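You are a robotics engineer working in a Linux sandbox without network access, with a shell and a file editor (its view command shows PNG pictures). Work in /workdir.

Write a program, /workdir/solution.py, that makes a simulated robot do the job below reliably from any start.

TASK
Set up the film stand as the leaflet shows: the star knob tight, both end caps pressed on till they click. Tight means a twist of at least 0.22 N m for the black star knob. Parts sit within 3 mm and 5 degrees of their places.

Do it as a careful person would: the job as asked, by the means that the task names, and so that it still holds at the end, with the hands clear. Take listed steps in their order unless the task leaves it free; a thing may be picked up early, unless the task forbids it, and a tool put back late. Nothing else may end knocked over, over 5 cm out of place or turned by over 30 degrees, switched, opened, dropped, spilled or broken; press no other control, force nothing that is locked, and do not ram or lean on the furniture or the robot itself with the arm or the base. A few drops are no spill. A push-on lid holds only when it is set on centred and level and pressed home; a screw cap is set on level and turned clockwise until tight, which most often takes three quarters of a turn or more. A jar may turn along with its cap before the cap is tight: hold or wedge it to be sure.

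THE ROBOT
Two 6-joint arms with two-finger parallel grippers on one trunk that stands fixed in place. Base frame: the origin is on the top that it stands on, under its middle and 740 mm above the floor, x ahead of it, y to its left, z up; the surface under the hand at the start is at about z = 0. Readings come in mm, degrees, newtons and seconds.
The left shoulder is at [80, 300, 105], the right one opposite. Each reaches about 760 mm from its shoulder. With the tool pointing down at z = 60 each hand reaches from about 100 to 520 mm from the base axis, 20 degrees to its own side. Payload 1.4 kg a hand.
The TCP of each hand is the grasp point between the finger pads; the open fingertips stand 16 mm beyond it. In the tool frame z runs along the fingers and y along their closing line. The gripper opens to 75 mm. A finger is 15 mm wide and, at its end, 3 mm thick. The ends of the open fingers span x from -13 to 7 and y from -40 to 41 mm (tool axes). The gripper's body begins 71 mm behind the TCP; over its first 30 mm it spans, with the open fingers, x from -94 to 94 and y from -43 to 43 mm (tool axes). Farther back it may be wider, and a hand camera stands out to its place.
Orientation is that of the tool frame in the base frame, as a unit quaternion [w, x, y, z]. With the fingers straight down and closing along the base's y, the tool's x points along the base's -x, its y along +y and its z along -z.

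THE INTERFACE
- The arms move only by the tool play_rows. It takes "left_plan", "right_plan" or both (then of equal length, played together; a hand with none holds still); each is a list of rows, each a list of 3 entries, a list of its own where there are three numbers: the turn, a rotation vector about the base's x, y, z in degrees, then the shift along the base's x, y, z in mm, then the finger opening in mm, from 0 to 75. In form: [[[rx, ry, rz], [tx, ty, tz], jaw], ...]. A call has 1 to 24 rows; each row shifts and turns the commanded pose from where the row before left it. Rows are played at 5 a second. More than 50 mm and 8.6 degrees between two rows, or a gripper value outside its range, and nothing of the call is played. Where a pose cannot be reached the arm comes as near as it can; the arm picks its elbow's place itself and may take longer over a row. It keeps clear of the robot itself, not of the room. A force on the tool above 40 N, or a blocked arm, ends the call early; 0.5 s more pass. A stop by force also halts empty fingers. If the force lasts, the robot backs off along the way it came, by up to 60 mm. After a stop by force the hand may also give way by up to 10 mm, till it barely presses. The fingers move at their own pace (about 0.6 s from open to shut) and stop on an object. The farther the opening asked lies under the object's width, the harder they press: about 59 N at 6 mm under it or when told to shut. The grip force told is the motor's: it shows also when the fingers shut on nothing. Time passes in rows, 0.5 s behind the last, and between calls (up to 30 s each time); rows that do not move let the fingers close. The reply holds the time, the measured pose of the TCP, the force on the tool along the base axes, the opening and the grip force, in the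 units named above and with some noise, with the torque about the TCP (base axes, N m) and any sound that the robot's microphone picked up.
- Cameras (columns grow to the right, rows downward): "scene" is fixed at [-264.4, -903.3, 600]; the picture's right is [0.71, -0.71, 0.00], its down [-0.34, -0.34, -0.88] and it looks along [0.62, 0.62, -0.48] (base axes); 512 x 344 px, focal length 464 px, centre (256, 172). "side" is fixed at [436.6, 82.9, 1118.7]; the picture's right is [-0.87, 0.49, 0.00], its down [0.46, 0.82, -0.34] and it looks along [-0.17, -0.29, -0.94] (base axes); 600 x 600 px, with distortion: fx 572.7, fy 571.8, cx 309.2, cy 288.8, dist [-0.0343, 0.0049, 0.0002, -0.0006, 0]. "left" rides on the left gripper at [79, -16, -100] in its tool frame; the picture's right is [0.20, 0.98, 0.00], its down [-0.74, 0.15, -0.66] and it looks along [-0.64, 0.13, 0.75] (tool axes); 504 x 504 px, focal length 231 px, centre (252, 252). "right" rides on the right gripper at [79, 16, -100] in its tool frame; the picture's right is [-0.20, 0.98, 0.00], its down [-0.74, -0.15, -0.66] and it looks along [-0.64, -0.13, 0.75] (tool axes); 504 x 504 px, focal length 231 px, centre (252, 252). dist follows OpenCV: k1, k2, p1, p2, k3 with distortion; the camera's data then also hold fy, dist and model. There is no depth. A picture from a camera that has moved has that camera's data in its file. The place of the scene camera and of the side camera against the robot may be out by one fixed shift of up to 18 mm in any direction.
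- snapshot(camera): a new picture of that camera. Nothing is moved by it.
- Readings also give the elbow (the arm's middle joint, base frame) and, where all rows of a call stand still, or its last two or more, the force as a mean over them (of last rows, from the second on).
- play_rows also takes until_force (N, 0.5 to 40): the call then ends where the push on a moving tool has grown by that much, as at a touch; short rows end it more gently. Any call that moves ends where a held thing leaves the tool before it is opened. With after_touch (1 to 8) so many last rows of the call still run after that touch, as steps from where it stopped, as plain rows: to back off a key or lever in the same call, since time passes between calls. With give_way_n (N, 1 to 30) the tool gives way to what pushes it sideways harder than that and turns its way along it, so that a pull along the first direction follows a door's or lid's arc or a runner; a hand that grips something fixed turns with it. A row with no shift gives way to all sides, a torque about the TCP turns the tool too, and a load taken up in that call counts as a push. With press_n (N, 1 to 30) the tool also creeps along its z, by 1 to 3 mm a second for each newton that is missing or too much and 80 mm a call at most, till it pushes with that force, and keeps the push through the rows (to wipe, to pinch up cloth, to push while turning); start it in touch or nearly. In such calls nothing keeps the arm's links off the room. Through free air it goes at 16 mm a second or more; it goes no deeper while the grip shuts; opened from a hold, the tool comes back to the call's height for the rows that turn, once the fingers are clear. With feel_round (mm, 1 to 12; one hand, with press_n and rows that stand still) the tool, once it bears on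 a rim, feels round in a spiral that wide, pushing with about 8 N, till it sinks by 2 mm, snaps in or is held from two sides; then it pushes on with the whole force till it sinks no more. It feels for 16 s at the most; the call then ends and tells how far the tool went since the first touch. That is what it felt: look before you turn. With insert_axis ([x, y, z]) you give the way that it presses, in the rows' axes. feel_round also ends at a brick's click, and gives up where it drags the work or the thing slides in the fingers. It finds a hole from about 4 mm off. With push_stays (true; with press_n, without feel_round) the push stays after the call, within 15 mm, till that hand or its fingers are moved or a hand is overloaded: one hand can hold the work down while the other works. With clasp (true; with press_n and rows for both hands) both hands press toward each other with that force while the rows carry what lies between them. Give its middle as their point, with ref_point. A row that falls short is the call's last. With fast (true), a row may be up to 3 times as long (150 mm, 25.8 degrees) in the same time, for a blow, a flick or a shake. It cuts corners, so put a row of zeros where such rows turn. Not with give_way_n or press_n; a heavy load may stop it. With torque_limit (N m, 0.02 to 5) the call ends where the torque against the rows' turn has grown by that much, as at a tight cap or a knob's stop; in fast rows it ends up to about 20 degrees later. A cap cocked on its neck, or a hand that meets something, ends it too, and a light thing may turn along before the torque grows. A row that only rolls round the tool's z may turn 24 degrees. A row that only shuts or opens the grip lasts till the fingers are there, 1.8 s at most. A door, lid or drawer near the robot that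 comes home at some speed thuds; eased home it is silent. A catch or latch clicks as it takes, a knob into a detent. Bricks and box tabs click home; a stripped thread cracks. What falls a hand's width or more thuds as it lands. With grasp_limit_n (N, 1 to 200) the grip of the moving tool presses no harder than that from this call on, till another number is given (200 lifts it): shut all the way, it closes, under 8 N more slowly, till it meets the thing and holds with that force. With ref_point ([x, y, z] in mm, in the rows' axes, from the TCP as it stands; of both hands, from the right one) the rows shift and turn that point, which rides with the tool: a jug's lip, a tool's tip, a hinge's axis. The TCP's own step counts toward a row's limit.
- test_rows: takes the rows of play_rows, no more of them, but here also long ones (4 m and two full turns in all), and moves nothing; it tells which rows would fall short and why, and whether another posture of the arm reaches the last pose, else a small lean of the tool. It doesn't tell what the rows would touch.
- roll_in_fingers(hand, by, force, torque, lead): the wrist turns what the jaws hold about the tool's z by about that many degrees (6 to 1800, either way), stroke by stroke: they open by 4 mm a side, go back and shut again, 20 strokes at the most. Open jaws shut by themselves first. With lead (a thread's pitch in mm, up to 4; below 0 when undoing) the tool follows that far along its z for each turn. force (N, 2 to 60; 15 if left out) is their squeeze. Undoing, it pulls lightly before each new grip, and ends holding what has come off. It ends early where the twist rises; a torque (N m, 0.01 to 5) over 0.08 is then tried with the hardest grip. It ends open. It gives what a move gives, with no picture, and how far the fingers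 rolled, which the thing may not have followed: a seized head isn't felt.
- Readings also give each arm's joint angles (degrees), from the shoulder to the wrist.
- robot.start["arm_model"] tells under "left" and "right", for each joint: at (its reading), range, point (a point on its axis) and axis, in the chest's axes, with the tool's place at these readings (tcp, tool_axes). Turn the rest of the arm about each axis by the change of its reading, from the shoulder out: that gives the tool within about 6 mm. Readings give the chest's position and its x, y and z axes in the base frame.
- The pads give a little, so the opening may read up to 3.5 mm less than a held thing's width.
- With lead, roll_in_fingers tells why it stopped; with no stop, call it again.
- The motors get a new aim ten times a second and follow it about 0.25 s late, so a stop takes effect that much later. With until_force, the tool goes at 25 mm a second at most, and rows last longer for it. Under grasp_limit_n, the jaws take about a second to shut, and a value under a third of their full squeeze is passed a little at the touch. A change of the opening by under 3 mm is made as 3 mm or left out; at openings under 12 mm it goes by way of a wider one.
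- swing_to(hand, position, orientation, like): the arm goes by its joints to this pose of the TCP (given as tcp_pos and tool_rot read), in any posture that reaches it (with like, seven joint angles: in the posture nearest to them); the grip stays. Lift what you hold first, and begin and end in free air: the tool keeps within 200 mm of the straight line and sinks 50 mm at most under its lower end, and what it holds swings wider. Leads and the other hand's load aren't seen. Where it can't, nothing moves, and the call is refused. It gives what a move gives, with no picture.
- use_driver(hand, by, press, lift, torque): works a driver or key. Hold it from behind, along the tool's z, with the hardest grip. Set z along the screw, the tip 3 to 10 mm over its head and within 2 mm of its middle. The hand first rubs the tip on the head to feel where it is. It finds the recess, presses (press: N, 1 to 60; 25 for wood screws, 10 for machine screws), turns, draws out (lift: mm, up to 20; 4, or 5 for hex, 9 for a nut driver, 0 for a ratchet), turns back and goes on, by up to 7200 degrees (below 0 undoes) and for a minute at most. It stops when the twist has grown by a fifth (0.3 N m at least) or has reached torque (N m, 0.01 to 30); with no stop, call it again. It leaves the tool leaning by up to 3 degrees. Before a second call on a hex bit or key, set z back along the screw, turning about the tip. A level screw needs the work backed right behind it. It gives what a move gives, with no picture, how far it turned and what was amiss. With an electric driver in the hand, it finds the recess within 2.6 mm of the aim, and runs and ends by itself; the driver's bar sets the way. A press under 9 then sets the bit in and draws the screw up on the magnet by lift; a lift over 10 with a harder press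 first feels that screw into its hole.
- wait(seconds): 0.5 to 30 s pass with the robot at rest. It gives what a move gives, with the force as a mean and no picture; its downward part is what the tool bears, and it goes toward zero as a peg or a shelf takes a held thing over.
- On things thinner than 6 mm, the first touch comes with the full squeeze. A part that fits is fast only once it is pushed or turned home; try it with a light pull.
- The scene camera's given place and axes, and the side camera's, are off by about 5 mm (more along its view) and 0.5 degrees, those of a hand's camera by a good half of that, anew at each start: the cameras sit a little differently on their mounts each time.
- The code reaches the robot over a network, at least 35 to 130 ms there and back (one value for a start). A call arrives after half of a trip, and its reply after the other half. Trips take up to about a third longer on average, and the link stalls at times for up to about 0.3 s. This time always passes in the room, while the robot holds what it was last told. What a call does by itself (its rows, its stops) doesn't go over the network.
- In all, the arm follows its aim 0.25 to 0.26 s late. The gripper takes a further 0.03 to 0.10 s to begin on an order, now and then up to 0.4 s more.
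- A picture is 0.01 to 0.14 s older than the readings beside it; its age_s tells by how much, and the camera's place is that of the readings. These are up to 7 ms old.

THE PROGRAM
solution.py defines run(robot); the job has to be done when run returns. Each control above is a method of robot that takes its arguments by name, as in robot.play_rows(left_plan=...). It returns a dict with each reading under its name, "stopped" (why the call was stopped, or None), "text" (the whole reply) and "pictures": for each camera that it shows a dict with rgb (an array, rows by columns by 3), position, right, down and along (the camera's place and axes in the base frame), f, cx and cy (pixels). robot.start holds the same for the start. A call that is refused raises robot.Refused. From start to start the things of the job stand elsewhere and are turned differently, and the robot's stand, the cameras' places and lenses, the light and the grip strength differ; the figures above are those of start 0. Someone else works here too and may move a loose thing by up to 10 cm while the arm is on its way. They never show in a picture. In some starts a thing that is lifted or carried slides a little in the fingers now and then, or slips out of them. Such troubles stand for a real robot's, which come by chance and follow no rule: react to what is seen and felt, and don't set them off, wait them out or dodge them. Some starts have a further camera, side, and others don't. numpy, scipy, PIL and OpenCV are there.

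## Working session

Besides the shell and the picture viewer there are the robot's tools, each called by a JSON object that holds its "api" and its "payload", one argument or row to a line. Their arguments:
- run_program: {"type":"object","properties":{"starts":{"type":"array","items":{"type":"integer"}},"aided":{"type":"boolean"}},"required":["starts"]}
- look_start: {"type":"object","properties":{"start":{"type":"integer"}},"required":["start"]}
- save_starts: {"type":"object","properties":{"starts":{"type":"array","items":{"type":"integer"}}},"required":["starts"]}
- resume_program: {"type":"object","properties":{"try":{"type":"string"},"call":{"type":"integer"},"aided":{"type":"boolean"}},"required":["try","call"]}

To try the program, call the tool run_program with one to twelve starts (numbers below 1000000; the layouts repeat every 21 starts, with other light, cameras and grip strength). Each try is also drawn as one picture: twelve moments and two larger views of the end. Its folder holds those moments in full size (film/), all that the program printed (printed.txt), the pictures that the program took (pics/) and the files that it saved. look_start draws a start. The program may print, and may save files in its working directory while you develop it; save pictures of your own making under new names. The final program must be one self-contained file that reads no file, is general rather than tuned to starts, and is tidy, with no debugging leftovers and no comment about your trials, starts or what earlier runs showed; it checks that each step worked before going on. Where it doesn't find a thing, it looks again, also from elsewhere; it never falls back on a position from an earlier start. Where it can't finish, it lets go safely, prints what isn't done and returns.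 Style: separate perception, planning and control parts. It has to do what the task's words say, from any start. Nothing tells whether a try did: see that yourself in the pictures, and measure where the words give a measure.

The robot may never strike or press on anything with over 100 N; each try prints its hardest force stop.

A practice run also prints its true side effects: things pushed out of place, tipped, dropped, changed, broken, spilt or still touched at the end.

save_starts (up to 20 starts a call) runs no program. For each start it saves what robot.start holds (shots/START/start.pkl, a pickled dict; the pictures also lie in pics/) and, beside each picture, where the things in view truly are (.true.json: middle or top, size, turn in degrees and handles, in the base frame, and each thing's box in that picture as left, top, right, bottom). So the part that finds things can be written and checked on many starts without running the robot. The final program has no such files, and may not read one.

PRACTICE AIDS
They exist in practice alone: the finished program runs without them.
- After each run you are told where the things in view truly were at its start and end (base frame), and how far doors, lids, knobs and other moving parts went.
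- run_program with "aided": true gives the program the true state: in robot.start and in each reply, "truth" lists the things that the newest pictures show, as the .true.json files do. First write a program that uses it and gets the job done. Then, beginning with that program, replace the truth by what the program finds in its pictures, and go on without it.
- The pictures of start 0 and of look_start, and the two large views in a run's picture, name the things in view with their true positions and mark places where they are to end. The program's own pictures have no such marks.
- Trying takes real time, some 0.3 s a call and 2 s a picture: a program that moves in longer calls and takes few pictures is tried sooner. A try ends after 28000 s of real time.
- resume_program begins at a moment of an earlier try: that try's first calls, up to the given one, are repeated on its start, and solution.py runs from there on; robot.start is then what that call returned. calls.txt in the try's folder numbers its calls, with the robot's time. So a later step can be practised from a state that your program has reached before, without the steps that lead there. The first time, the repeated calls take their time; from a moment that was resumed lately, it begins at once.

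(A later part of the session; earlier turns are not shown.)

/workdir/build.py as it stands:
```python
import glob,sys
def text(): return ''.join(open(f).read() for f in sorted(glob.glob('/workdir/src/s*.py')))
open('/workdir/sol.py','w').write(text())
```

```bash
cd /workdir; cat src/s4_scene.py
```

```text
# ======================================================================================
# Perception: calibration and the state of the table
# ======================================================================================

class Calibration:
    """A Kalman filter over the errors of both arms and the poses of some things.

    An arm's errors are six joint offsets, a shift of the whole arm and a nudge of its camera.
    The joint offsets turn the tool but do not shift it at the arm's home posture.
    """

    HOME = vec(0, 25, 72, 83, 0, 0)
    ARM_ERRORS = spread(1, 0.7, 0.7, 2.7, 1.5, 1.5, 2, 2.5, 2.5, 2.3, 2.3, 2.3, 0.25, 0.25, 0.25)
    PICTURE_ERRORS = spread(0.06, 0.08, 0.06, 0.06, 0.06, 0.06, 0.1, 0.1, 0.1, 0.1, 0.1, 0.1, 0.03, 0.03, 0.03)
    SHAPE_ERRORS = spread(0.2, 0.2, 0.2, 0.15, 0.15, 0.15)

    def __init__(self):
        self.errors = {hand: np.zeros(15) for hand in HANDS}
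        self.things = []
        self.cov = block_diag(self.ARM_ERRORS, self.ARM_ERRORS)

    def offset(self, hand, errors):
        read, true = forward(hand, [self.HOME, self.HOME + errors[:6]])[:, :3, 3]
        return shift(read - true + errors[6:9])

    def links(self, hand, joints, extra=0):
        """Where the arm's links truly are at these readings."""
        errors = self.errors[hand] + extra
        offset = self.offset(hand, errors)
        return [offset @ link for link in link_poses(hand, joints + errors[:6])]

    def tool(self, hand, joints):
        return self.links(hand, joints)[3]

    def joints(self, hand, poses, margin=2.0):
        """The readings at which the tool truly has these poses; NaN where out of reach."""
        errors = self.errors[hand]
        joints = solve_joints(hand, inverse(self.offset(hand, errors)) @ poses) - errors[:6]
        return within_limits(hand, joints, margin)

    def camera(self, picture, extra=0):
        mount = nudge(CAMERA_MOUNT[picture.hand], (self.errors[picture.hand] + extra)[9:])
        return self.links(picture.hand, picture.joints, extra)[3] @ mount

    def span(self, owner):
        if owner in HANDS:
            return slice(0, 15) if owner == "left" else slice(15, 30)
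        first = 30 + 6 * self.things.index(owner)
        return slice(first, first + 6)

    def track(self, thing, cov):
        """Starts to follow a thing afresh from its present pose."""
        if thing not in self.things:
            self.things.append(thing)
            self.cov = block_diag(self.cov, cov)
        span = self.span(thing)
        self.cov[span, :] = self.cov[:, span] = 0
        self.cov[span, span] = cov

    def slopes(self, picture, pose):
        """How a pose seems to move in a picture with each of the arm's errors."""
        camera = self.camera(picture)
        return np.array([difference(camera @ inverse(self.camera(picture, step)) @ pose, pose)
                         for step in np.eye(15) * 0.01]).T * 100

    def doubt(self, picture, pose, thing=None, in_hand=False):
        """How a pose as seen in a picture depends on the filter's state, and its covariance."""
        slopes = self.slopes(picture, pose)
        if in_hand:
            slopes[:, :9] = 0
        rows = np.zeros((6, len(self.cov)))
        rows[:, self.span(picture.hand)] = slopes
        if thing:
            rows[:, self.span(thing)] = np.eye(6)
        return rows, rows @ self.cov @ rows.T + slopes @ self.PICTURE_ERRORS @ slopes.T + self.SHAPE_ERRORS

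    def learn(self, rows, cov, pose, fit):
        """Takes in a fit that was made from the prior (pose, cov), unless it is far-fetched."""
        step, weights = difference(fit.pose, pose), np.linalg.inv(cov)
        if step @ weights @ step > 40:
            return False
        gain = self.cov @ rows.T @ weights
        change = gain @ step
        self.cov = self.cov - gain @ (cov - fit.cov) @ gain.T
        for hand in HANDS:
            self.errors[hand] += change[self.span(hand)]
        for thing in self.things:
            thing.pose = nudge(thing.pose, change[self.span(thing)])
        return True


def table_tone(pictures):
    """The table's greenness and warmth in a camera: the commonest tone among the pale greens."""
    tones = np.vstack([picture.tones[:220:4, ::4].reshape(-1, 3) for picture in pictures])
    tones = tones[(tones[:, 0] > np.log(70)) & (tones[:, 1] > 0.1) & (tones[:, 1] < 0.25), 1:]
    tone = np.median(tones, 0) if len(tones) else vec(0.155, 0.02)
    for _ in range(3):
        near = tones[np.all(np.abs(tones - tone) < (0.03, 0.06), 1)]
        tone = np.median(near, 0) if len(near) else tone
    return tone


class Scene:
    """What is known of the table: the stand, the leaflet, the wall, the parts and the free room."""

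    def __init__(self):
        self.calibration = Calibration()
        self.tones = {}
        self.stand = self.leaflet = self.wall = None
        self.things = []

    def view(self, picture, without=(), held=()):
        """A picture with all that may hide things in it; held things come as (kind, pose in the tool)."""
        tool, jaw = self.calibration.tool(picture.hand, picture.joints), round(picture.jaw)
        screens = [(fingers(jaw), tool, 1.2), (palm(jaw), tool, 2.0), (ROBOT_FEET, np.eye(4), 0.0)]
        screens += [(kind.shape, tool @ pose, 1.5) for kind, pose in held]
        if self.leaflet and self.leaflet not in without:
            screens.append((LEAFLET_BULK, self.leaflet.pose, 2.0))
        screens += [(thing.kind.shape, thing.pose, 1.0) for thing in [self.stand] + self.things
                    if thing and thing not in without]
        return View(picture, self.calibration.camera(picture), self.tones[picture.hand], screens)

    def calibrate_on_fingers(self, picture):
        tool, jaw = self.calibration.tool(picture.hand, picture.joints), round(picture.jaw, 1)
        view = View(picture, self.calibration.camera(picture), self.tones[picture.hand], [(palm(round(jaw)), tool, 2.0)])
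        rows, cov = self.calibration.doubt(picture, tool, in_hand=True)
        fit = fit_pose(view, fingers(jaw), "black", tool, cov)
        return fit.support > 0.5 and self.calibration.learn(rows, cov, tool, fit)

    def observe(self, picture, thing, held=(), least=0.3):
        """Refines a tracked thing and the calibration by a picture. Gives the fit if it is sound."""
        view = self.view(picture, without=[thing], held=held)
        if view.open_to(thing.inside).mean() < 0.1:
            return None
        rows, cov = self.calibration.doubt(picture, thing.pose, thing)
        fit = fit_pose(view, thing.kind.shape, thing.kind.colour, thing.pose, cov)
        if fit.quality < least or fit.share < 0.3:
            return None
        seen = inverse(view.camera) @ fit.pose
        if not self.calibration.learn(rows, cov, thing.pose, fit):
            return None
        fit.pose = self.calibration.camera(picture) @ seen
        return fit

    def find_stand(self, pictures):
        """Tries each patch of blue as the stand, and calibrates both arms on the best."""
        best = Fit(None, None)
        for picture in pictures:
            view = self.view(picture)
            count, labels = cv2.connectedComponents(cv2.erode(view.mask("blue"), None).astype(np.uint8))
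            for label in np.flatnonzero(np.bincount(labels.ravel())[1:] > 1200) + 1:
                points = view.ground(np.argwhere(labels == label)[::5, ::-1].astype(float), 11)
                middle, sides, yaw = cv2.minAreaRect(points[:, :2].astype(np.float32))
                if not (90 < min(sides) < 170 and 170 < max(sides) < 290 and norm(vec(*middle)) < 750):
                    continue
                for half_turn in (0, 180):
                    pose = shift(*middle, 0) @ turn(2, yaw + half_turn + 90 * (sides[0] > sides[1]))
                    cov = self.calibration.doubt(picture, pose)[1] + spread(8, 8, 1, 0.1, 0.1, 3)
                    fit = fit_pose(view, STAND.shape, "blue", pose, cov)
                    if fit.quality * fit.share > best.quality * best.share:
                        best, best_picture = fit, picture
        if best.quality * best.share < 0.45:
            return False
        self.stand = Thing(STAND, shift(*best.pose[:2, 3], 0) @ turn(2, heading(best.pose[:, 0])))
        self.calibration.track(self.stand, spread(15, 15, 0.2, 0.05, 0.05, 3))
        for picture in sorted(pictures, key=lambda p: (p is not best_picture, self.range_to(p, self.stand.place))):
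            if self.view(picture, [self.stand]).open_to(apply(self.stand.pose, STAND.shape.corners[:8])).mean() > 0.45:
                self.observe(picture, self.stand, least=0.55)
        return True

    def range_to(self, picture, point):
        return norm(self.calibration.camera(picture)[:3, 3] - point)

    def find_leaflet(self, pictures):
        """The leaflet stands behind the stand; its paper must fill the board in all pictures."""
        views = [self.view(picture) for picture in pictures]
        spans = np.linspace(-0.98, 0.98, 12), np.linspace(0.02, 0.98, 9)
        board = np.array([(210 * u, -96 + 139 * v, 265 * v) for u in spans[0] for v in spans[1]])
        fringe = np.array([(u, -96 + 139 * v, 265 * v) for u in (-228, 228) for v in spans[1]]
                          + [(210 * u, y, z) for u in spans[0] for y, z in ((-112, 0), (52, 280))])

        def agreement(poses):
            total = 0
            for view in views:
                paper = cv2.morphologyEx(view.mask("paper"), cv2.MORPH_CLOSE, np.ones((9, 9)))[:260] * 2 - 1
                paper = cv2.copyMakeBorder(paper[1:, 1:], 1, 1, 1, 1, cv2.BORDER_CONSTANT)
                total = total + sample(paper, view.pixels(apply(poses, board))).mean(1)
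                total = total - 0.5 * sample(np.maximum(paper, 0), view.pixels(apply(poses, fringe))).mean(1)
            return total

        pose, random = self.stand.pose @ shift(260, 0, 0) @ turn(2, -90), np.random.default_rng(0)
        for scatter in (60, 25, 10, 4):
            poses = np.array([nudge(pose, step * scatter * vec(1, 1, 0, 0, 0, 0.15))
                              for step in random.standard_normal((500, 6))] + [pose])
            pose = poses[agreement(poses).argmax()]
        fits = [fit_pose(view, LEAFLET.shape, "paper", pose, spread(6, 6, 1, 0.3, 0.3, 1.5)) for view in views]
        fits = [fit for fit in fits if fit.quality > 0.35 and fit.share > 0.4]
        if fits:
            step = np.median([difference(fit.pose, pose) for fit in fits], 0)
            self.leaflet = Thing(LEAFLET, nudge(pose, step * vec(1, 1, 0, 0, 0, 1)))
        return bool(fits)

    def seeds(self, view, kind):
        """Places where a patch of a kind's colour, not yet accounted for, suggests such a thing."""
        pixels = np.argwhere(cv2.morphologyEx(view.mask(kind.colour), cv2.MORPH_OPEN, np.ones((2, 2)))[::2, ::2])
        pixels = pixels[:, ::-1] * 2.0
        points = view.ground(pixels, kind.height * 0.6)
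        near = (norm(points - view.camera[:3, 3]) < 700) & self.near_table(points)
        pixels, points = pixels[near], points[near]
        keep = view.open_to(points) & view.open_to(view.ground(pixels, 0.3 * kind.height + 13))
        patches = np.zeros(view.picture.rgb.shape[:2], np.uint8)[::2, ::2].copy()
        patches[tuple(pixels[keep, ::-1].astype(int).T // 2)] = 1
        count, labels = cv2.connectedComponents(patches)
        for label in range(1, count):
            patch = np.argwhere(labels == label)[:, ::-1] * 2.0
            if len(patch) < 4:
                continue
            middle = view.ground(patch.mean(0), kind.height * 0.6)
            outline = view.pixels(kind.shape.corners + middle * (1, 1, 0))
            ratio = 4 * len(patch) / cv2.contourArea(cv2.convexHull(outline.astype(np.float32)))
            if 0.25 < ratio < 1.7:
                yield view.ground(patch, kind.height * 0.6)
            elif 1.7 <= ratio < 8:
                groups = kmeans2(patch, patch[np.linspace(0, len(patch) - 1, round(ratio)).astype(int)], minit="matrix")[1]
                yield from (view.ground(patch[groups == group], kind.height * 0.6) for group in np.unique(groups))

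    def near_table(self, points):
        """Within the arms' reach and this side of the wall."""
        reach = np.min([norm((points - arm_base(hand))[..., :2]) for hand in HANDS], 0)
        return (reach < 780) & (points[..., 0] > -120) & (self.wall_distance(points) > 10)

    def wall_distance(self, points):
        return self.wall - points @ self.stand.pose[:3, 0]

    def floor_height(self, thing):
        """The height of what a thing rests on: the plate, the holder, the tie bar or the table."""
        floors = {STAND: 12.0, HOLDER: 12.0, TIE_BAR: 10.0} if thing.upright else {STAND: 12.0}
        for other in [self.stand] + self.things:
            if other.kind in floors and other.kind is not thing.kind and not other.fitted:
                x, y, _ = apply(inverse(other.pose), thing.middle)
                if other.kind.shape.solids[0].distance(vec(x, y, 5)) < 0:
                    return floors[other.kind]
        return 0.0

    def settle(self, thing):
        """Sets a thing's pose to the nearest in which it can rest."""
        rest = min(thing.kind.rests, key=lambda pose: abs(pose[2, 2] - thing.pose[2, 2]))
        yaw = heading(thing.pose[:, 0] if abs(rest[2, 2]) > 0.9 else thing.pose[:, 2])
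        rested = Thing(thing.kind, turn(2, yaw) @ rest)
        thing.pose = shift(*(thing.middle - rested.middle)[:2], self.floor_height(thing)) @ rested.pose

    def guesses(self, kind, points):
        """Poses, with their covariances, in which a thing may rest where the points are."""
        middle = points.mean(0) * (1, 1, 0)
        yaw = heading(np.linalg.svd(points[:, :2] - middle[:2], full_matrices=False)[2][0])
        doubt = 4 + 0.2 * max(kind.shape.radius, kind.height / 2)
        for rest in kind.rests:
            thing = Thing(kind, shift(middle) @ turn(2, yaw) @ rest)
            yield (raised(thing.pose, self.floor_height(thing)),
                   spread(doubt, doubt, 2.5, 0.3, 0.3, 20 if thing.shows_yaw else 0.3))

    def confirm(self, kind, pose, views):
        """Follows a guess through the views, nearest first. Gives the thing, rated by its best views."""
        thing, marks, weights = Thing(kind, pose), [0.0], [600.0 ** -2 / 4]
        cov = spread(3, 3, 2, 0.3, 0.3, 4 if thing.shows_yaw else 0.3)
        for view in sorted(views, key=lambda v: norm(v.camera[:3, 3] - pose[:3, 3])):
            if len(marks) > 5 or view.open_to(thing.inside).mean() < 0.6:
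                continue
            blur = self.calibration.doubt(view.picture, thing.pose)[1] * 0.3 + spread(1, 1, 0.5, 0.1, 0.1, 0.3)
            fit = fit_pose(view, kind.shape, kind.colour, thing.pose, cov + blur)
            marks.append(fit.quality)
            weights.append(norm(view.camera[:3, 3] - pose[:3, 3]) ** -2)
            if fit.quality > 0.5:
                gain = cov @ np.linalg.inv(cov + blur)
                thing.pose = nudge(thing.pose, gain @ difference(fit.pose, thing.pose))
                cov = cov - gain @ (cov + blur - fit.cov) @ gain.T
        afloat = abs(thing.bottom - self.floor_height(thing))
        thing.quality = np.average(marks, weights=weights) - 0.012 * afloat - 0.05 * (not thing.upright)
        return thing

    def candidates(self, kind, views):
        found = []
        for view in views:
            for points in self.seeds(view, kind):
                for pose, cov in self.guesses(kind, points):
                    if any(norm(t.middle - Thing(kind, pose).middle) < 15 and t.quality > 0.65 for t in found):
                        continue
                    fit = fit_pose(view, kind.shape, kind.colour, pose, cov)
                    if fit.quality > 0.5 and fit.share > 0.5 and not any(
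                            norm(t.place - fit.pose[:3, 3]) < 4 for t in found):
                        found.append(self.confirm(kind, fit.pose, views))
        return found

    def missing(self):
        return [kind for kind in LOOSE_KINDS if sum(t.kind is kind for t in self.things) < kind.count]

    def find_parts(self, pictures):
        """Looks for all that is missing. What is found first hides its pixels from a second round."""
        for least in (0.62, 0.5):
            views = [self.view(picture) for picture in pictures]
            found = [thing for kind in self.missing() for thing in self.candidates(kind, views)]
            for thing in sorted(found, key=lambda t: -t.quality):
                if thing.quality < least or thing.kind not in self.missing() or any(map(thing.overlaps, self.things)):
                    continue
                if any(other.kind.colour == thing.kind.colour for other in self.things):
                    thing = self.confirm(thing.kind, thing.pose, [self.view(picture) for picture in pictures])
                if thing.quality > least:
                    self.things.append(thing)
            for thing in self.things:
                if not thing.fitted:
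                    self.settle(thing)

    def map_table(self, pictures):
        """Notes where bare table is seen, and from that how far off the wall is."""
        self.cells = np.stack(np.meshgrid(np.arange(-150, 950, 5.0), np.arange(-900, 900, 5.0), [0.0],
                                          indexing="ij"), -1)[:, :, 0]
        self.bare = np.zeros(self.cells.shape[:2], bool)
        for picture in pictures:
            view = self.view(picture)
            seen = sample(cv2.erode(view.mask("table"), None), view.pixels(self.cells)) > 0.9
            seen &= (norm(self.cells - view.camera[:3, 3]) < 800) & picture.inside(view.pixels(self.cells))
            self.bare |= seen
        patches = ndimage.label(ndimage.binary_opening(self.bare, iterations=2))[0]
        main = patches == np.bincount(patches[patches > 0]).argmax()
        self.wall = np.percentile(self.cells[main] @ self.stand.pose[:3, 0], 99.8)
```

```bash
cd /workdir; cat src/s5_planning.py src/s6_control.py
```

```text
# ======================================================================================
# Planning: grips, free ways and places to set things down
# ======================================================================================

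def perch(yaw, roll):
    """A drawn-in posture in which the hand is high above everything."""
    return vec(yaw, -25, 88, 86, 0, roll)


def grip_pose(kind, tilt):
    """The tool in a thing's frame as it holds the thing with its fingers leaning by tilt."""
    pose = tool_pose(np.zeros(3), 0, tilt)
    on_axis, *corners = apply(pose, np.array([(1 + tilt / 15, 0, 16), (-4.4, 0, 16), (6, 0, 16)]))
    return shift(-on_axis[0], 0, kind.tips - min(corner[2] for corner in corners)) @ pose


def opening(kind):
    return min(75.0, round(kind.width + 17))


def arm_balls(links):
    """Centres and radii of balls that cover an arm down to its gripper."""
    centres = [apply(link, np.array(balls, float)[:, :3]) for link, balls in zip(links, ARM_BALLS)]
    return np.concatenate(centres, -2), vec(*(ball[3] for balls in ARM_BALLS for ball in balls))


@lru_cache(maxsize=None)
def hand_points(hand, jaw):
    """Points on the hand in the tool's frame, each with the room that it wants round it."""
    parts = ((fingers(jaw).skin(4), 0), (palm(jaw).skin(10), 3), (hand_camera(hand).skin(10), 5))
    return np.vstack([points for points, _ in parts]), np.concatenate([[room] * len(points) for points, room in parts])


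@dataclass(eq=False)
class Load:
    """A thing in a hand, and its pose in the tool's frame."""
    thing: Thing
    pose: np.ndarray


@dataclass
class Option:
    """A pose of the tool at which it takes or leaves a thing, reached straight down from `lift` above."""
    cost: float
    pose: np.ndarray
    lift: float


@dataclass
class Seat:
    """Where a thing is to go: from `rise` above, let go at most `slide` above, with room to turn by `twist`."""
    pose: np.ndarray
    rise: float = 30.0
    slide: float = 0.0
    twist: float = 0.0


@dataclass
class Transfer:
    cost: float
    hand: str
    tilt: float
    pick: Option
    place: Option


class Planner:
    TILTS = (0, 8, 16, 24, 32, 40, 46)
    STANDING_UP_TILT = 58
    PICK_LIFT = 50
    LEAST_GAP, FREE_GAP = 2.5, 14.0

    def __init__(self, scene, arms):
        self.scene, self.arms, self.calibration = scene, arms, scene.calibration

    def obstacles(self, without):
        scene = self.scene
        shapes = [(ROBOT_FEET, np.eye(4))] + [(LEAFLET_BULK, scene.leaflet.pose)] * bool(scene.leaflet)
        shapes += [(t.kind.shape, t.pose) for t in [scene.stand] + scene.things if t and t not in without]
        return [(solid, pose) for shape, pose in shapes for solid in shape.solids]

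    def gaps(self, hand, joints, jaw, load=None, without=(), close=False):
        """The room round the arm in each posture. Close work may come right down to what lies under it."""
        links = self.calibration.links(hand, joints)
        local, wanted = hand_points(hand, round(jaw))
        if load:
            skin = apply(load.pose, load.thing.kind.shape.skin(6))
            local, wanted = np.vstack([local, skin]), np.r_[wanted, np.ones(len(skin))]
        centres, radii = arm_balls(links)
        points = np.concatenate([apply(links[3], local), centres[:, 4:]], 1).astype(np.float32)
        wanted = np.r_[wanted, radii[4:] + 5]
        lowest = (points[..., 2] - wanted).min(1)
        gaps = np.where(close & (lowest > 1), 50.0, lowest)
        if self.scene.wall:
            gaps = np.minimum(gaps, (self.scene.wall_distance(points) - wanted - 10).min(1))
        low, high = points.min(1) - 90, points.max(1) + 90
        for solid, pose in self.obstacles(without):
            corners = apply(pose, solid.corners)
            first, last = corners.min(0), corners.max(0)
            rows = np.flatnonzero(np.all((high > first) & (low < last), 1) & ~(close & (lowest > last[2] + 1)))
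            beyond = np.maximum(first - points[rows], points[rows] - last).max(-1) - wanted
            row, column = np.nonzero(beyond < 25)
            distance = solid.distance(apply(inverse(pose), points[rows[row], column])) - wanted[column]
            np.minimum.at(gaps, rows[row], np.maximum(distance, beyond[row, column]))
        own = norm(points[:, :len(local), None] - centres[:, None, :4]) - radii[:4]
        return np.minimum(np.minimum(gaps, own.min((1, 2)) - 5), self.gaps_to_other_arm(hand, points, wanted))

    def gaps_to_other_arm(self, hand, points, wanted):
        other = next(arm for arm in self.arms.values() if arm.hand != hand)
        links = self.calibration.links(other.hand, other.joints)
        centres, radii = arm_balls(links)
        centres = np.vstack([centres, apply(links[3], np.array([(-35, 0, -50), (79, 0, -100)]))])
        step = np.r_[0:points.shape[1] - 11:12, points.shape[1] - 11:points.shape[1]]
        return (norm(points[:, step, None] - centres) - wanted[step, None] - np.r_[radii, 90, 45] - 25).min((1, 2))

    def route(self, hand, goal, jaw, load=None):
        """Postures that lead the arm to the goal through free air, or None."""
        start = self.arms[hand].joints
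        ends = np.array([start, goal])
        end_gaps, end_places = self.gaps(hand, ends, jaw, load), forward(hand, ends)[:, :3, 3]

        def free(a, b):
            line = np.linspace(a, b, int(np.abs(b - a).max() / 2.5) + 2)
            away = norm(forward(hand, line)[:, None, :3, 3] - end_places)
            wanted = np.minimum(self.FREE_GAP, (end_gaps - 1.5 + 0.15 * away).min(1))
            return np.all(self.gaps(hand, line, jaw, load) >= wanted)

        def exits(joints, random):
            tool = self.calibration.tool(hand, joints)
            ways = [[joints]] + [[joints, self.calibration.joints(hand, raised(tool, up))] for up in (35, 80)]
            ways = [way for way in ways if np.isfinite(way).all()]
            for way, share in itertools.product(list(ways), (0.3, 0.6, 1.0)):
                high = way[-1] + share * (perch(joints[0], joints[5]) - way[-1])
                ways.append(way + [within_limits(hand, high + random * np.random.normal(0, (12, 9, 12, 15, 9, 25)), 1)])
            return [way for way in ways if np.isfinite(way).all() and all(map(free, way, way[1:]))]

        if free(start, goal):
            return [goal]
        for random in (0, 1, 1, 2):
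            pairs = itertools.product(exits(start, random), exits(goal, random))
            for out, back in sorted(pairs, key=lambda p: np.abs(np.diff(p[0] + p[1][::-1], axis=0)).max(1).sum())[:40]:
                if free(out[-1], back[-1]):
                    return out[1:] + back[::-1]
        return None

    def rate(self, hand, poses, heights, jaw, without):
        """The cost of working at each of the tool's poses, raised by each height; infinite where it can't be."""
        joints = self.calibration.joints(hand, np.array([raised(poses, height) for height in heights]))
        reached = np.isfinite(joints).all(-1) & np.isfinite(joints[-1]).all(-1)
        costs = np.full(reached.shape, np.inf)
        if reached.any():
            joints = joints[reached]
            gaps = self.gaps(hand, joints, jaw, without=without, close=True)
            low, high = JOINT_LIMITS[hand]
            strain = np.maximum(0, 1 - np.minimum(joints - low, high - joints) / 10).sum(1)
            cost = 16 / np.clip(gaps, 1, 16) + strain + np.abs(joints[:, 4]) / 60 + np.abs(joints[:, 5]) / 200
            costs[reached] = np.where(gaps > self.LEAST_GAP, cost, np.inf)
        return costs

    def pick(self, hand, thing, tilt, without=()):
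        """The best way to take a thing with this lean of the fingers, or None."""
        kind = thing.kind
        ends = [thing.pose] + [thing.pose @ shift(0, 0, kind.height) @ turn(0, 180)] * (not thing.upright)
        poses = np.concatenate([end @ turn(2, np.arange(0, 360, kind.symmetry or 15)) for end in ends])
        poses = poses @ grip_pose(kind, tilt)
        poses = poses[(np.abs(poses[:, 2, 1]) < 0.1) & (poses[:, 2, 2] < -0.4)]
        costs = self.rate(hand, poses, (0, 14, 30, self.PICK_LIFT), opening(kind), (thing, *without)).max(0)
        best = costs.argmin() if np.isfinite(costs).any() else None
        return None if best is None else Option(costs[best], poses[best], self.PICK_LIFT)

    def place(self, hand, thing, tilt, seat, without=()):
        """The best way to bring a held thing to its seat, or None."""
        kind = thing.kind
        poses = seat.pose @ turn(2, np.arange(0, 360, 180 if kind is TIE_BAR else 15)) @ grip_pose(kind, tilt)
        drops = np.arange(0, seat.slide + 1, 5.0)
        heights = np.r_[drops, np.linspace(drops[-1], seat.rise + 2, 5)[1:]]
        costs = self.rate(hand, poses, heights, opening(kind), (thing, *without))
        costs[0] = np.max([np.roll(costs[0], step) for step in range(round(seat.twist / 15) + 1)], 0)
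        costs = np.maximum.accumulate(costs[::-1])[::-1][:len(drops)] + drops[:, None] / 8
        if not np.isfinite(costs).any():
            return None
        drop, best = np.unravel_index(costs.argmin(), costs.shape)
        return Option(costs[drop, best], raised(poses[best], drops[drop]), seat.rise - drops[drop])

    def transfer(self, thing, seat, hands=HANDS, without=()):
        """The best way for one hand to take a thing to its seat, or None."""
        ways = []
        for hand, tilt in itertools.product(hands, self.TILTS if thing.upright else [self.STANDING_UP_TILT]):
            pick = self.pick(hand, thing, tilt, without)
            place = pick and self.place(hand, thing, tilt, seat, without)
            if place:
                ways.append(Transfer(pick.cost + place.cost + ((tilt - 8) / 14) ** 2, hand, tilt, pick, place))
        return min(ways, key=lambda way: way.cost, default=None)

    def free_places(self, thing):
        """Bare places amid the things and the robot's feet, and the room round each."""
        scene = self.scene
        cells = scene.cells[::4, ::4][ndimage.binary_erosion(scene.bare, iterations=3)[::4, ::4]]
        obstacles = self.obstacles([thing])
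        known = [apply(pose, solid.corners) for solid, pose in obstacles]
        known = np.vstack(known + [thing.place])
        planes = ConvexHull(known[known[:, 2] < 15, :2]).equations
        cells = cells[(cells[:, :2] @ planes[:, :2].T + planes[:, 2]).max(1) < -40]
        room = np.min([solid.distance(apply(inverse(pose), cells + 5 * UP)) for solid, pose in obstacles], 0)
        return cells, room - thing.kind.shape.radius

    def parking(self, thing, seat):
        """A transfer to a free place on the table from which the thing can go on to its seat; with that place."""
        cells, room = self.free_places(thing)
        giver, taker = (min(HANDS, key=lambda hand: norm(arm_base(hand) - point))
                        for point in (thing.place, seat.pose[:3, 3]))
        costs = 100 / np.clip(room, 1, 100) + sum(
            ((norm(cells - arm_base(hand) * (1, 1, 0)) - 370) / 110) ** 2 for hand in (giver, taker))
        costs[(room < 20) | (norm(cells - thing.place) < 60)] = np.inf
        ways = []
        while np.isfinite(costs).any() and len(ways) < 3:
            cell = cells[costs.argmin()]
            costs[norm(cells - cell) < 50] = np.inf
            between = (bearing(giver, cell) + bearing(taker, cell)) / 2
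            for yaw in (between, between + 90)[:1 + (thing.kind is TIE_BAR)]:
                stop = Seat(shift(cell) @ turn(2, yaw))
                first = self.transfer(thing, stop)
                second = first and self.transfer(Thing(thing.kind, stop.pose), seat, without=[thing])
                ways += [(first.cost + second.cost, first, stop)] if second else []
        return min(ways, key=lambda way: way[0])[1:] if ways else (None, None)


# ======================================================================================
# Control: moving one arm
# ======================================================================================

class Setback(Exception):
    """A step did not go as planned; it may be tried again after a fresh look."""


def pose_of(position, rotation):
    pose = shift(vec(*position))
    pose[:3, :3] = rotation.as_matrix()
    return pose


def camera_of(data):
    return pose_of(data["position"], Rotation.from_matrix(np.array([data["right"], data["down"], data["along"]]).T))


class Arm:
    """Moves one arm. All moves start from the readings, so that what the joints give is made up."""

    def __init__(self, robot, hand, calibration):
        self.robot, self.hand, self.calibration = robot, hand, calibration
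        self.read(robot.start)
        self.jaw, self.load = self.width, None
        self.mount = inverse(self.reading) @ camera_of(robot.start["pictures"][hand])

    def read(self, reply):
        w, x, y, z = reply[f"{self.hand}_tool_rot"]
        self.reading = pose_of(reply[f"{self.hand}_tcp_pos"], Rotation.from_quat([x, y, z, w]))
        self.joints = solve_joints(self.hand, self.reading)
        self.width = reply[f"{self.hand}_gripper_width"]
        self.force, self.moment = vec(*reply[f"{self.hand}_ft_force"]), vec(*reply[f"{self.hand}_moment"])
        self.reply = reply

    @property
    def tool(self):
        return self.calibration.tool(self.hand, self.joints)

    @property
    def clicked(self):
        return "click" in self.reply["text"].lower()

    def picture(self, reply=None):
        data = (reply or self.robot.snapshot(camera=self.hand))["pictures"][self.hand]
        return Picture(self.hand, data, solve_joints(self.hand, camera_of(data) @ inverse(self.mount)), self.width)

    def play(self, poses, rest=1, **options):
        """Plays one row for each pose, as the readings give it. Tells whether nothing stopped it."""
        steps = [difference(b, a) for a, b in zip([self.reading] + list(poses), poses)] + [np.zeros(6)] * rest
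        rows = [[step[3:].tolist(), step[:3].tolist(), float(min(self.jaw, 75))] for step in steps]
        for first in range(0, len(rows), 24):
            self.read(self.robot.play_rows(**{f"{self.hand}_plan": rows[first:first + 24]}, **options))
            if self.reply["stopped"]:
                return False
        return True

    def follow(self, postures):
        """Goes through free air from posture to posture, more slowly with a load."""
        poses, stride = [], 28.0 if self.load else 42.0
        for a, b in zip([self.joints] + postures, postures):
            line = forward(self.hand, np.linspace(a, b, 60))
            steps = np.abs([difference(after, before) for before, after in zip(line, line[1:])])
            length = np.r_[0, np.cumsum(np.maximum(norm(steps[:, :3]) / stride, norm(steps[:, 3:]) / 8))]
            shares = np.interp(np.linspace(0, length[-1], int(length[-1]) + 2), length, np.linspace(0, 1, 60))
            poses += list(forward(self.hand, a + np.r_[shares[1:], 1][:, None] * (b - a)))
        if not self.play(poses, rest=0):
            raise Setback(f"the {self.hand} arm was stopped on its way: {self.reply['stopped']}")
        if norm(self.reading[:3, 3] - poses[-1][:3, 3]) > 15:
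            raise Setback(f"the {self.hand} arm fell short")

    def as_read(self, pose):
        joints = self.calibration.joints(self.hand, pose, margin=-1.0)
        if np.isnan(joints).any():
            raise Setback(f"a pose is out of the {self.hand} arm's reach")
        return forward(self.hand, joints)

    def glide(self, pose, stride=15.0, **options):
        """Moves the tool straight to a true pose. Tells whether nothing stopped it."""
        step = difference(self.as_read(pose), self.reading)
        count = int(max(norm(step[:3]) / stride, norm(step[3:]) / 6)) + 1
        return self.play([nudge(self.reading, step * k / count) for k in range(1, count + 1)], **options)

    def grip(self, jaw, **options):
        self.jaw = jaw
        self.play([], rest=2, **options)
```

```bash
cd /workdir; cat src/s7_task.py; cat hooks.py; cat x1.py; cat mk.sh lg.sh pv.py
```

```text
# ======================================================================================
# The task
# ======================================================================================

class Job:
    HOVER = 11

    def __init__(self, robot):
        self.robot, self.scene = robot, Scene()
        self.calibration = self.scene.calibration
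        self.arms = {hand: Arm(robot, hand, self.calibration) for hand in HANDS}
        self.planner = Planner(self.scene, self.arms)

    # ---------------------------------------------------------------- looking round

    def draw_in(self, arm, picture):
        """Takes a hand from its start up to its perch, clear of the stand's posts and the leaflet."""
        red, green, blue = np.moveaxis(picture.rgb[:200].astype(float), -1, 0)
        if ((blue > 1.55 * red) & (blue > 1.15 * green)).mean() > 0.1:
            arm.glide(raised(arm.tool, np.clip(153 - arm.tool[2, 3], 0, 35)))
        else:
            arm.glide(shift(-50, 28 * HANDS[arm.hand], 0) @ arm.tool)
        arm.follow([perch(arm.joints[0], arm.joints[5])])
        arm.jaw = 10.0

    def sweep(self, arm, stops):
        """Pictures from the perch; each stop is a yaw toward the other arm and the side to look to."""
        pictures, inward = [], -HANDS[arm.hand]
        for yaw, side in stops:
            posture = perch(inward * yaw, inward * side * 90)
            route = self.planner.route(arm.hand, posture, arm.jaw) if self.scene.wall else [posture]
            if route and (not self.scene.wall or self.planner.gaps(arm.hand, posture[None], arm.jaw) > 20):
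                arm.follow(route)
                pictures.append(arm.picture())
        return pictures

    def survey(self):
        first = {hand: arm.picture(self.robot.start) for hand, arm in self.arms.items()}
        for hand, arm in self.arms.items():
            self.draw_in(arm, first[hand])
            arm.follow([perch(0, HANDS[hand] * 90)])
        pictures = []
        for hand, arm in self.arms.items():
            own = self.sweep(arm, ((0, -1), (25, -1), (50, -1), (75, -1), (60, 1), (35, 1), (10, 1)))
            self.scene.tones[hand] = table_tone(own)
            self.scene.calibrate_on_fingers(first[hand])
            pictures += own
        if not self.scene.find_stand(pictures):
            raise Setback("the stand was not found")
        self.scene.find_leaflet(pictures)
        self.scene.map_table(pictures)
        for arm in self.arms.values():
            pictures += self.sweep(arm, ((-15, 1), (-40, 1), (-65, 1), (-25, -1)))
            self.rest(arm)
        self.scene.map_table(pictures)
        self.scene.find_parts(pictures)

    # ---------------------------------------------------------------- moving

    def go(self, arm, posture):
        route = self.planner.route(arm.hand, posture, arm.jaw, arm.load)
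        if not route:
            raise Setback(f"the {arm.hand} arm has no free way")
        arm.follow(route)

    def go_above(self, arm, option):
        self.go(arm, self.calibration.joints(arm.hand, raised(option.pose, option.lift), margin=0.0))

    def rest(self, arm):
        self.go(arm, perch(0, 0))

    # ---------------------------------------------------------------- taking and leaving

    def take(self, arm, thing, option):
        kind = thing.kind
        hold = inverse(thing.pose) @ option.pose
        arm.jaw = opening(kind)
        self.go_above(arm, option)
        self.scene.settle(thing)
        self.calibration.track(thing, spread(6, 6, 0.3, 0.1, 0.1, 4 if thing.shows_yaw else 0.1))
        for height in (18, None):
            if not self.scene.observe(arm.picture(), thing):
                raise Setback(f"the {kind.name} is not where it was")
            if height:
                arm.glide(raised(thing.pose @ hold, height))
        arm.glide(thing.pose @ hold, stride=5, until_force=12)
        arm.grip(0.0)
        if abs(arm.width - kind.width) > 5:
            raise Setback(f"the fingers did not get the {kind.name}")
        pose = inverse(arm.tool) @ thing.pose
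        arm.load = Load(thing, shift(0, -apply(pose, UP * kind.tips)[1], 0) @ pose)
        self.scene.things.remove(thing)
        arm.glide(raised(arm.tool, option.lift))

    def see_load(self, arm, picture):
        """Finds the held thing in the fingers. Gives its pose in the room."""
        load, view = arm.load, self.scene.view(picture)
        tool = self.calibration.tool(arm.hand, picture.joints)
        axes = block_diag(tool[:3, :3], tool[:3, :3])
        cov = axes @ spread(1.5, 0.3, 1.5, 0.4, 1.5, 0.4) @ axes.T
        cov += self.calibration.doubt(picture, tool @ load.pose, in_hand=True)[1]
        fit = fit_pose(view, load.thing.kind.shape, load.thing.kind.colour, tool @ load.pose, cov)
        return fit

    def aim(self, arm, seat):
        """Looks at the held thing and the stand together. Gives the tool's pose that seats the thing."""
        load, picture = arm.load, arm.picture()
        stand = self.scene.observe(picture, self.scene.stand, held=[(load.thing.kind, load.pose)])
        fit = self.see_load(arm, picture)
        if not stand or fit.quality < 0.25:
            raise Setback("the stand or the part can't be seen")
        load.pose = inverse(self.calibration.tool(arm.hand, picture.joints)) @ fit.pose
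        goal = stand.pose @ seat.local
        spin = heading((inverse(goal) @ fit.pose)[:, 0])
        if load.thing.kind is TIE_BAR:
            spin -= wrap(spin, 180)
        return goal @ turn(2, spin) @ inverse(load.pose)

    def put_on(self, arm, seat, option):
        self.go_above(arm, option)
        top = seat.rise - self.HOVER
        seated = self.aim(arm, seat)
        arm.glide(raised(seated, top + 7))
        seated = self.aim(arm, seat)
        for height in (4.5, 2.5):
            arm.glide(raised(seated, top + height), rest=0)
        arm.glide(raised(seated, top - 6), stride=2, until_force=8)
        arm.glide(raised(seated, seat.rise - option.lift), stride=5, until_force=8)
        return seated

    def let_go(self, arm, pose, lift):
        thing = arm.load.thing
        arm.grip(opening(thing.kind))
        arm.load, thing.pose = None, pose
        self.scene.things.append(thing)
        arm.glide(raised(arm.tool, lift))

    def seat(self, kind, post, height):
        local = shift(*post[:2], height) @ turn(2, heading(PINS[1] - PINS[0]))
        slide = {CORK: 50, RED_PLUG: 40, FILM_ROLL: 10, YELLOW_PLUG: 10, ROLLER: 10}.get(kind, 0)
        seat = Seat(self.scene.stand.pose @ local, post[2] - height + self.HOVER, slide, 120 * (kind is KNOB))
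        seat.local = local
        return seat

    def fit(self, kind, post, height):
        seat = self.seat(kind, post, height)
        thing = next(t for t in self.scene.things if t.kind is kind and not t.fitted)
        way = self.planner.transfer(thing, seat) if thing.upright else None
        if not way:
            way, stop = self.planner.parking(thing, seat)
            arm = self.ready(way.hand)
            self.take(arm, thing, way.pick)
            self.go_above(arm, way.place)
            arm.glide(way.place.pose, stride=5, until_force=8)
            self.let_go(arm, stop.pose, way.place.lift)
            self.rest(arm)
            way = self.planner.transfer(thing, seat)
        arm = self.ready(way.hand)
        self.take(arm, thing, way.pick)
        seated = self.put_on(arm, seat, way.place)
        self.special(arm, seat, seated)
        self.let_go(arm, self.scene.stand.pose @ seat.local, way.place.lift)
        thing.fitted = True

    def special(self, arm, seat, way):
        pass

    def ready(self, hand):
        for arm in self.arms.values():
            if arm.hand != hand and np.abs(arm.joints - perch(0, 0)).max() > 3:
                self.rest(arm)
        return self.arms[hand]


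def run(robot):
    job = Job(robot)
    job.survey()
    for step in STEPS:
        job.fit(*step)


# ---- development hooks
import pickle as _pk, time as _t, traceback as _tb
np.set_printoptions(suppress=True, precision=2, linewidth=200)
_F = None; _PICS = []; _R = {}
def L(*a):
    print(f"[{_R.get('n',0)} {_R.get('t',0):.0f}s]", *a, file=_F, flush=True)
class _Robot:
    def __init__(s, r): s.r, s.start, s.Refused = r, r.start, r.Refused; _R['n'] = 0
    def __getattr__(s, n):
        def f(**k):
            r = getattr(s.r, n)(**k); _R['n'] += 1; _R['t'] = r.get('time_s', _R.get('t', 0))
            if 'truth' in r: _R['truth'] = r['truth']
            if n == 'play_rows':
                h = 'left' if 'left_plan' in k else 'right'; rows = k[h + '_plan']
                odd = [l for l in r['text'].split('\n') if not l.startswith(('time_s', 'left_', 'right_', 'chest', 'truth')) and 'joints allow' not in l]
                o = {a: b for a, b in k.items() if 'plan' not in a}
                if odd or o or _R.get('v'): L('  ', h[0], len(rows), np.sum([x[1] for x in rows], 0).round(1), o, r[h + '_tcp_pos'], 'F', r[h + '_ft_force'], 'M', r[h + '_moment'], 'w', r[h + '_gripper_width'], odd)
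            return r
        return f
def _wrap(cls, name, after):
    old = getattr(cls, name)
    def f(self, *a, **k):
        r = old(self, *a, **k); after(self, r, *a, **k); return r
    setattr(cls, name, f)
def _keep(tag, picture, view, thing_kind, pose, fit):
    _PICS.append(dict(n=_R['n'], tag=tag, hand=picture.hand, jpg=cv2.imencode('.png', picture.rgb)[1], f=picture.focal, c=picture.centre, joints=picture.joints, jaw=picture.jaw, camera=view, kind=thing_kind.name, pose=pose))
def _obs(S, r, p, t, **k):
    _keep('obs', p, S.calibration.camera(p), t.kind, r.pose if r else t.pose, r)
    if S.wall: L('obs', t.kind.name, r and f'q{r.quality:.2f} sh{r.share:.2f} {r.pose[:3, 3].round(1)}', t.place.round(1))
_wrap(Scene, 'observe', _obs)
def _sl(J, r, arm, p):
    _keep('load', p, J.calibration.camera(p), arm.load.thing.kind, r.pose, r); T = inverse(J.calibration.tool(arm.hand, p.joints))
    L('load', f'q{r.quality:.2f} sh{r.share:.2f}', 'shift', difference(T @ r.pose, arm.load.pose).round(1), 'at', apply(inverse(J.scene.stand.pose), r.pose[:3, 3]))
_wrap(Job, 'see_load', _sl)
_wrap(Planner, 'transfer', lambda P, r, t, s, *a, **k: L('transfer', t.kind.name, t.place, r and f'{r.hand} {r.tilt} cost {r.cost:.1f} lift {r.place.lift:.0f}/{s.rise:.0f}'))
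_wrap(Arm, 'grip', lambda A, r, jaw, **k: L('grip', jaw, A.width, A.force))
_wrap(Job, 'survey', lambda J, r: L('survey', len(J.scene.things), [k.name for k in J.scene.missing()], 'minq', min(t.quality for t in J.scene.things)))
_KN = {k.name: k for k in LOOSE_KINDS + (STAND, LEAFLET)}
def save_state(J, tag, **extra):
    S = J.scene; C = S.calibration
    T = [S.stand, S.leaflet] + S.things + [a.load.thing for a in J.arms.values() if a.load]
    T += [t for t in C.things if t not in T]
    d = dict(T=[(t.kind.name, t.pose, t.quality, t.fitted) for t in T], n=len(S.things), tracked=[T.index(t) for t in C.things], cov=C.cov, errors=C.errors,
             tones=S.tones, wall=S.wall, bare=np.packbits(S.bare), arms={h: (a.mount, a.jaw, a.load and (T.index(a.load.thing), a.load.pose), {k: v for k, v in a.reply.items() if k not in ('pictures', 'truth')}) for h, a in J.arms.items()}, extra=extra)
    _pk.dump(d, open(f"state{_R['n']}.pkl", 'wb')); L('STATE', tag)
def load_state(robot, path):
    import glob; d = _pk.load(open(glob.glob(path)[0], 'rb')); init = Arm.__init__
    def fake(a, robot, hand, cal):
        a.robot, a.hand, a.calibration = robot, hand, cal; a.mount, a.jaw, a.load, r = d['arms'][hand]; a.read(r)
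    Arm.__init__ = fake; J = Job(robot); Arm.__init__ = init; S = J.scene; C = S.calibration
    T = [Thing(_KN[n], p, q, f) for n, p, q, f in d['T']]; S.stand, S.leaflet, S.things = T[0], T[1], T[2:2 + d['n']]
    C.things, C.cov, C.errors = [T[i] for i in d['tracked']], d['cov'], d['errors']; S.tones, S.wall = d['tones'], d['wall']
    S.cells = np.stack(np.meshgrid(np.arange(-150, 950, 5.0), np.arange(-900, 900, 5.0), [0.0], indexing="ij"), -1)[:, :, 0]
    S.bare = np.unpackbits(d['bare'])[:S.cells[..., 0].size].reshape(S.cells.shape[:2]).astype(bool)
    for a in J.arms.values():
        if a.load: a.load = Load(T[a.load[0]], a.load[1])
    _R['n'] = int(path.split('state')[-1][:-4])
    return J, d['extra']
_wrap(Job, 'survey', lambda J, r: save_state(J, 'survey'))
_wrap(Job, 'fit', lambda J, r, k, *a: save_state(J, 'fitted ' + k.name))
_wrap(Job, 'take', lambda J, r, a, t, *b: save_state(J, 'taken ' + t.kind.name))
_run = run
def run(robot):
    global _F
    _F = open('log.txt', 'w'); t = _t.time(); _PICS.clear()
    try: _run(_Robot(robot))
    except Exception: L(_tb.format_exc()); print(_tb.format_exc()[-300:])
    _pk.dump(_PICS, open('pics.pkl', 'wb')); L('real', _t.time() - t); _F.close()

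def run(robot):
    job,_ = load_state(robot,'/workdir/runs/015*/state137.pkl')
    def sp(arm,seat,seated):
        L('rel',difference(arm.tool,seated)); save_state(job,'knob on',seated=seated)
        _R['v']=1; axis=job.scene.stand.pose@shift(SPINDLE)
        T=arm.tool
        for k in range(1,9):
            P=axis@turn(2,-15*k)@inverse(axis)@T
            arm.glide(shift(0,0,arm.tool[2,3]-P[2,3])@P,rest=0,torque_limit=.3,press_n=5,insert_axis=[0,0,-1])
            L('z',difference(arm.tool,axis@turn(2,-15*k)@inverse(axis)@seated))
        p=arm.picture(); _keep('x',p,job.calibration.camera(p),KNOB,arm.tool@arm.load.pose,None)
        1/0
    job.special=sp
    job.fit(*STEPS[5])
cd /workdir; python build.py; cat sol.py $1 hooks.py > solution.py; python -c "import solution"
cut -c1-${2:-200} $(ls -d /workdir/runs/$1*/ | head -1)log.txt | grep -v "^  *File\|^    [a-z~^]\|^  *[~^]"
from dev import *
KN={k.name:k for k in LOOSE_KINDS+(STAND,)}
def pic(d):
    p=Picture(d['hand'],dict(rgb=cv2.imdecode(d['jpg'],1),f=d['f'],cx=d['c'][0]+.5,cy=d['c'][1]+.5),d['joints'],d['jaw']); return p
def view(d,held=False):
    p=pic(d); tool=d['camera']@inverse(CAMERA_MOUNT[d['hand']])
    return View(p,d['camera'],vec(.155,.02),[(fingers(round(d['jaw'])),tool,1.5),(palm(round(d['jaw'])),tool,2)])
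def pics(run): return pickle.load(open(glob.glob(f'/workdir/runs/{run}*/pics.pkl')[0],'rb'))
if __name__=='__main__':
    ims=[]; size=int(sys.argv[2])
    for d in pics(sys.argv[1]):
        if f"{d['n']}" in sys.argv[3:] or f"{d['n']}{d['tag'][0]}" in sys.argv[3:]:
            v=view(d); v.picture.rgb=(255*(v.picture.rgb/255.)**.75).astype(np.uint8)
            im=draw(v,KN[d['kind']].shape,d['pose'],size=size); cv2.putText(im,f"{d['n']}",(2,12),0,.45,(0,0,255),1); ims.append(im)
    cv2.imwrite('view/a.png',mont(ims,max(1,1500//size)))
```

```bash
cd /workdir; bash lg.sh 017; python -W ignore pv.py 017 700 147o 147l; cat dev.py; ls start0/pics runs
```

```text
[137 0s] transfer black star knob [ 378.76 -684.33    0.  ] right 16 cost 3.1 lift 25/25
[139 234s] obs black star knob q0.86 sh1.00 [ 374.7 -680.6    0.4] [ 374.7 -680.5    0.2]
[141 236s] obs black star knob q0.81 sh1.00 [ 374.9 -681.4    1.2] [ 374.7 -680.7    0.5]
[142 237s]    r 4 [  0.9  -1.4 -14.8] {'until_force': 12} [366.8, -684.4, 30.4] F [1.4, -1.1, 1.1] M [-0.01, 0.01, 0.0] w 64.8 []
[143 239s] grip 0.0 46.8 [-3.7  4.6  0.8]
[144 240s] STATE taken black star knob
[147 247s] obs film stand None [ 373.  -254.2   -0.1]
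[147 247s] load q0.80 sh0.82 shift [-1.6 -0.4 -0.1 -0.1 -0.6  0.1] at [  0.23  54.91 137.02]
[147 247s] Traceback (most recent call last):
<run_path>.Setback: the stand or the part can't be seen

[147 247s] real 7.556802272796631
import build,pickle,glob,sys,time
from sol import *
from kin import q2R
from mont import mont
from truth import truth
np.set_printoptions(suppress=True,precision=2,linewidth=200)
def campose(d):
    C=np.array([d['right'],d['down'],d['along']]).T; u,_,v=np.linalg.svd(C); T=np.eye(4); T[:3,:3]=u@v; T[:3,3]=d['position']; return T
def toolpose(r,h):
    W=np.eye(4); W[:3,:3]=q2R(r[h+'_tool_rot']); W[:3,3]=r[h+'_tcp_pos']; return W
def loadlog(f):
    log=pickle.load(open(f,'rb')); st=log[0][1]; M={h:inverse(toolpose(st,h))@campose(st['pictures'][h]) for h in HANDS}; out=[]; last=st
    for tag,r,_ in log:
        if 'left_tcp_pos' in r: last=r
        for h in HANDS:
            if h in r.get('pictures',{}):
                d=r['pictures'][h]; out.append(Picture(h,d,solve_joints(h,campose(d)@inverse(M[h])),last[h+'_gripper_width']))
    return out
def survey(i): return loadlog(glob.glob(f'/workdir/runs/01[01]_start{i}/log.pkl')[0])
def draw(view,shape,pose,k=4,pad=14,size=None,im=None):
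    o=Outline(view,shape,pose,most=300)
    if len(o.pixels)==0: return np.zeros((50,50,3),np.uint8)
    lo=np.maximum(o.pixels.min(0)-pad,0).astype(int); hi=np.minimum(o.pixels.max(0)+pad,503).astype(int)
    if size: k=size/max(hi-lo)
    c=cv2.resize(view.picture.rgb[lo[1]:hi[1],lo[0]:hi[0],::-1],None,fx=k,fy=k,interpolation=cv2.INTER_CUBIC)
    for p,ou in zip(o.pixels,o.outer): cv2.circle(c,tuple((((p-lo+.5)*k-.5)*16).astype(int).tolist()),14,(255,0,255) if ou else (255,255,0),-1,cv2.LINE_AA,4)
    return c
runs:
002_start1
004_start0
005_start13
005_start14
005_start20
005_start35
006_start0
006_start13
007_start13
008_start13
009_start5
010_start0
010_start1
010_start10
010_start2
010_start3
010_start4
010_start5
010_start6
010_start7
010_start8
010_start9
011_start11
011_start12
011_start13
011_start14
011_start15
011_start16
011_start17
011_start18
011_start19
011_start20
012_start0
013_start0
014_start0
015_start0
016_start15
016_start4
017_start0

start0/pics:
000_left.json
000_left.png
000_right.json
000_right.png
000_scene.json
000_scene.png
000_side.json
000_side.png
```

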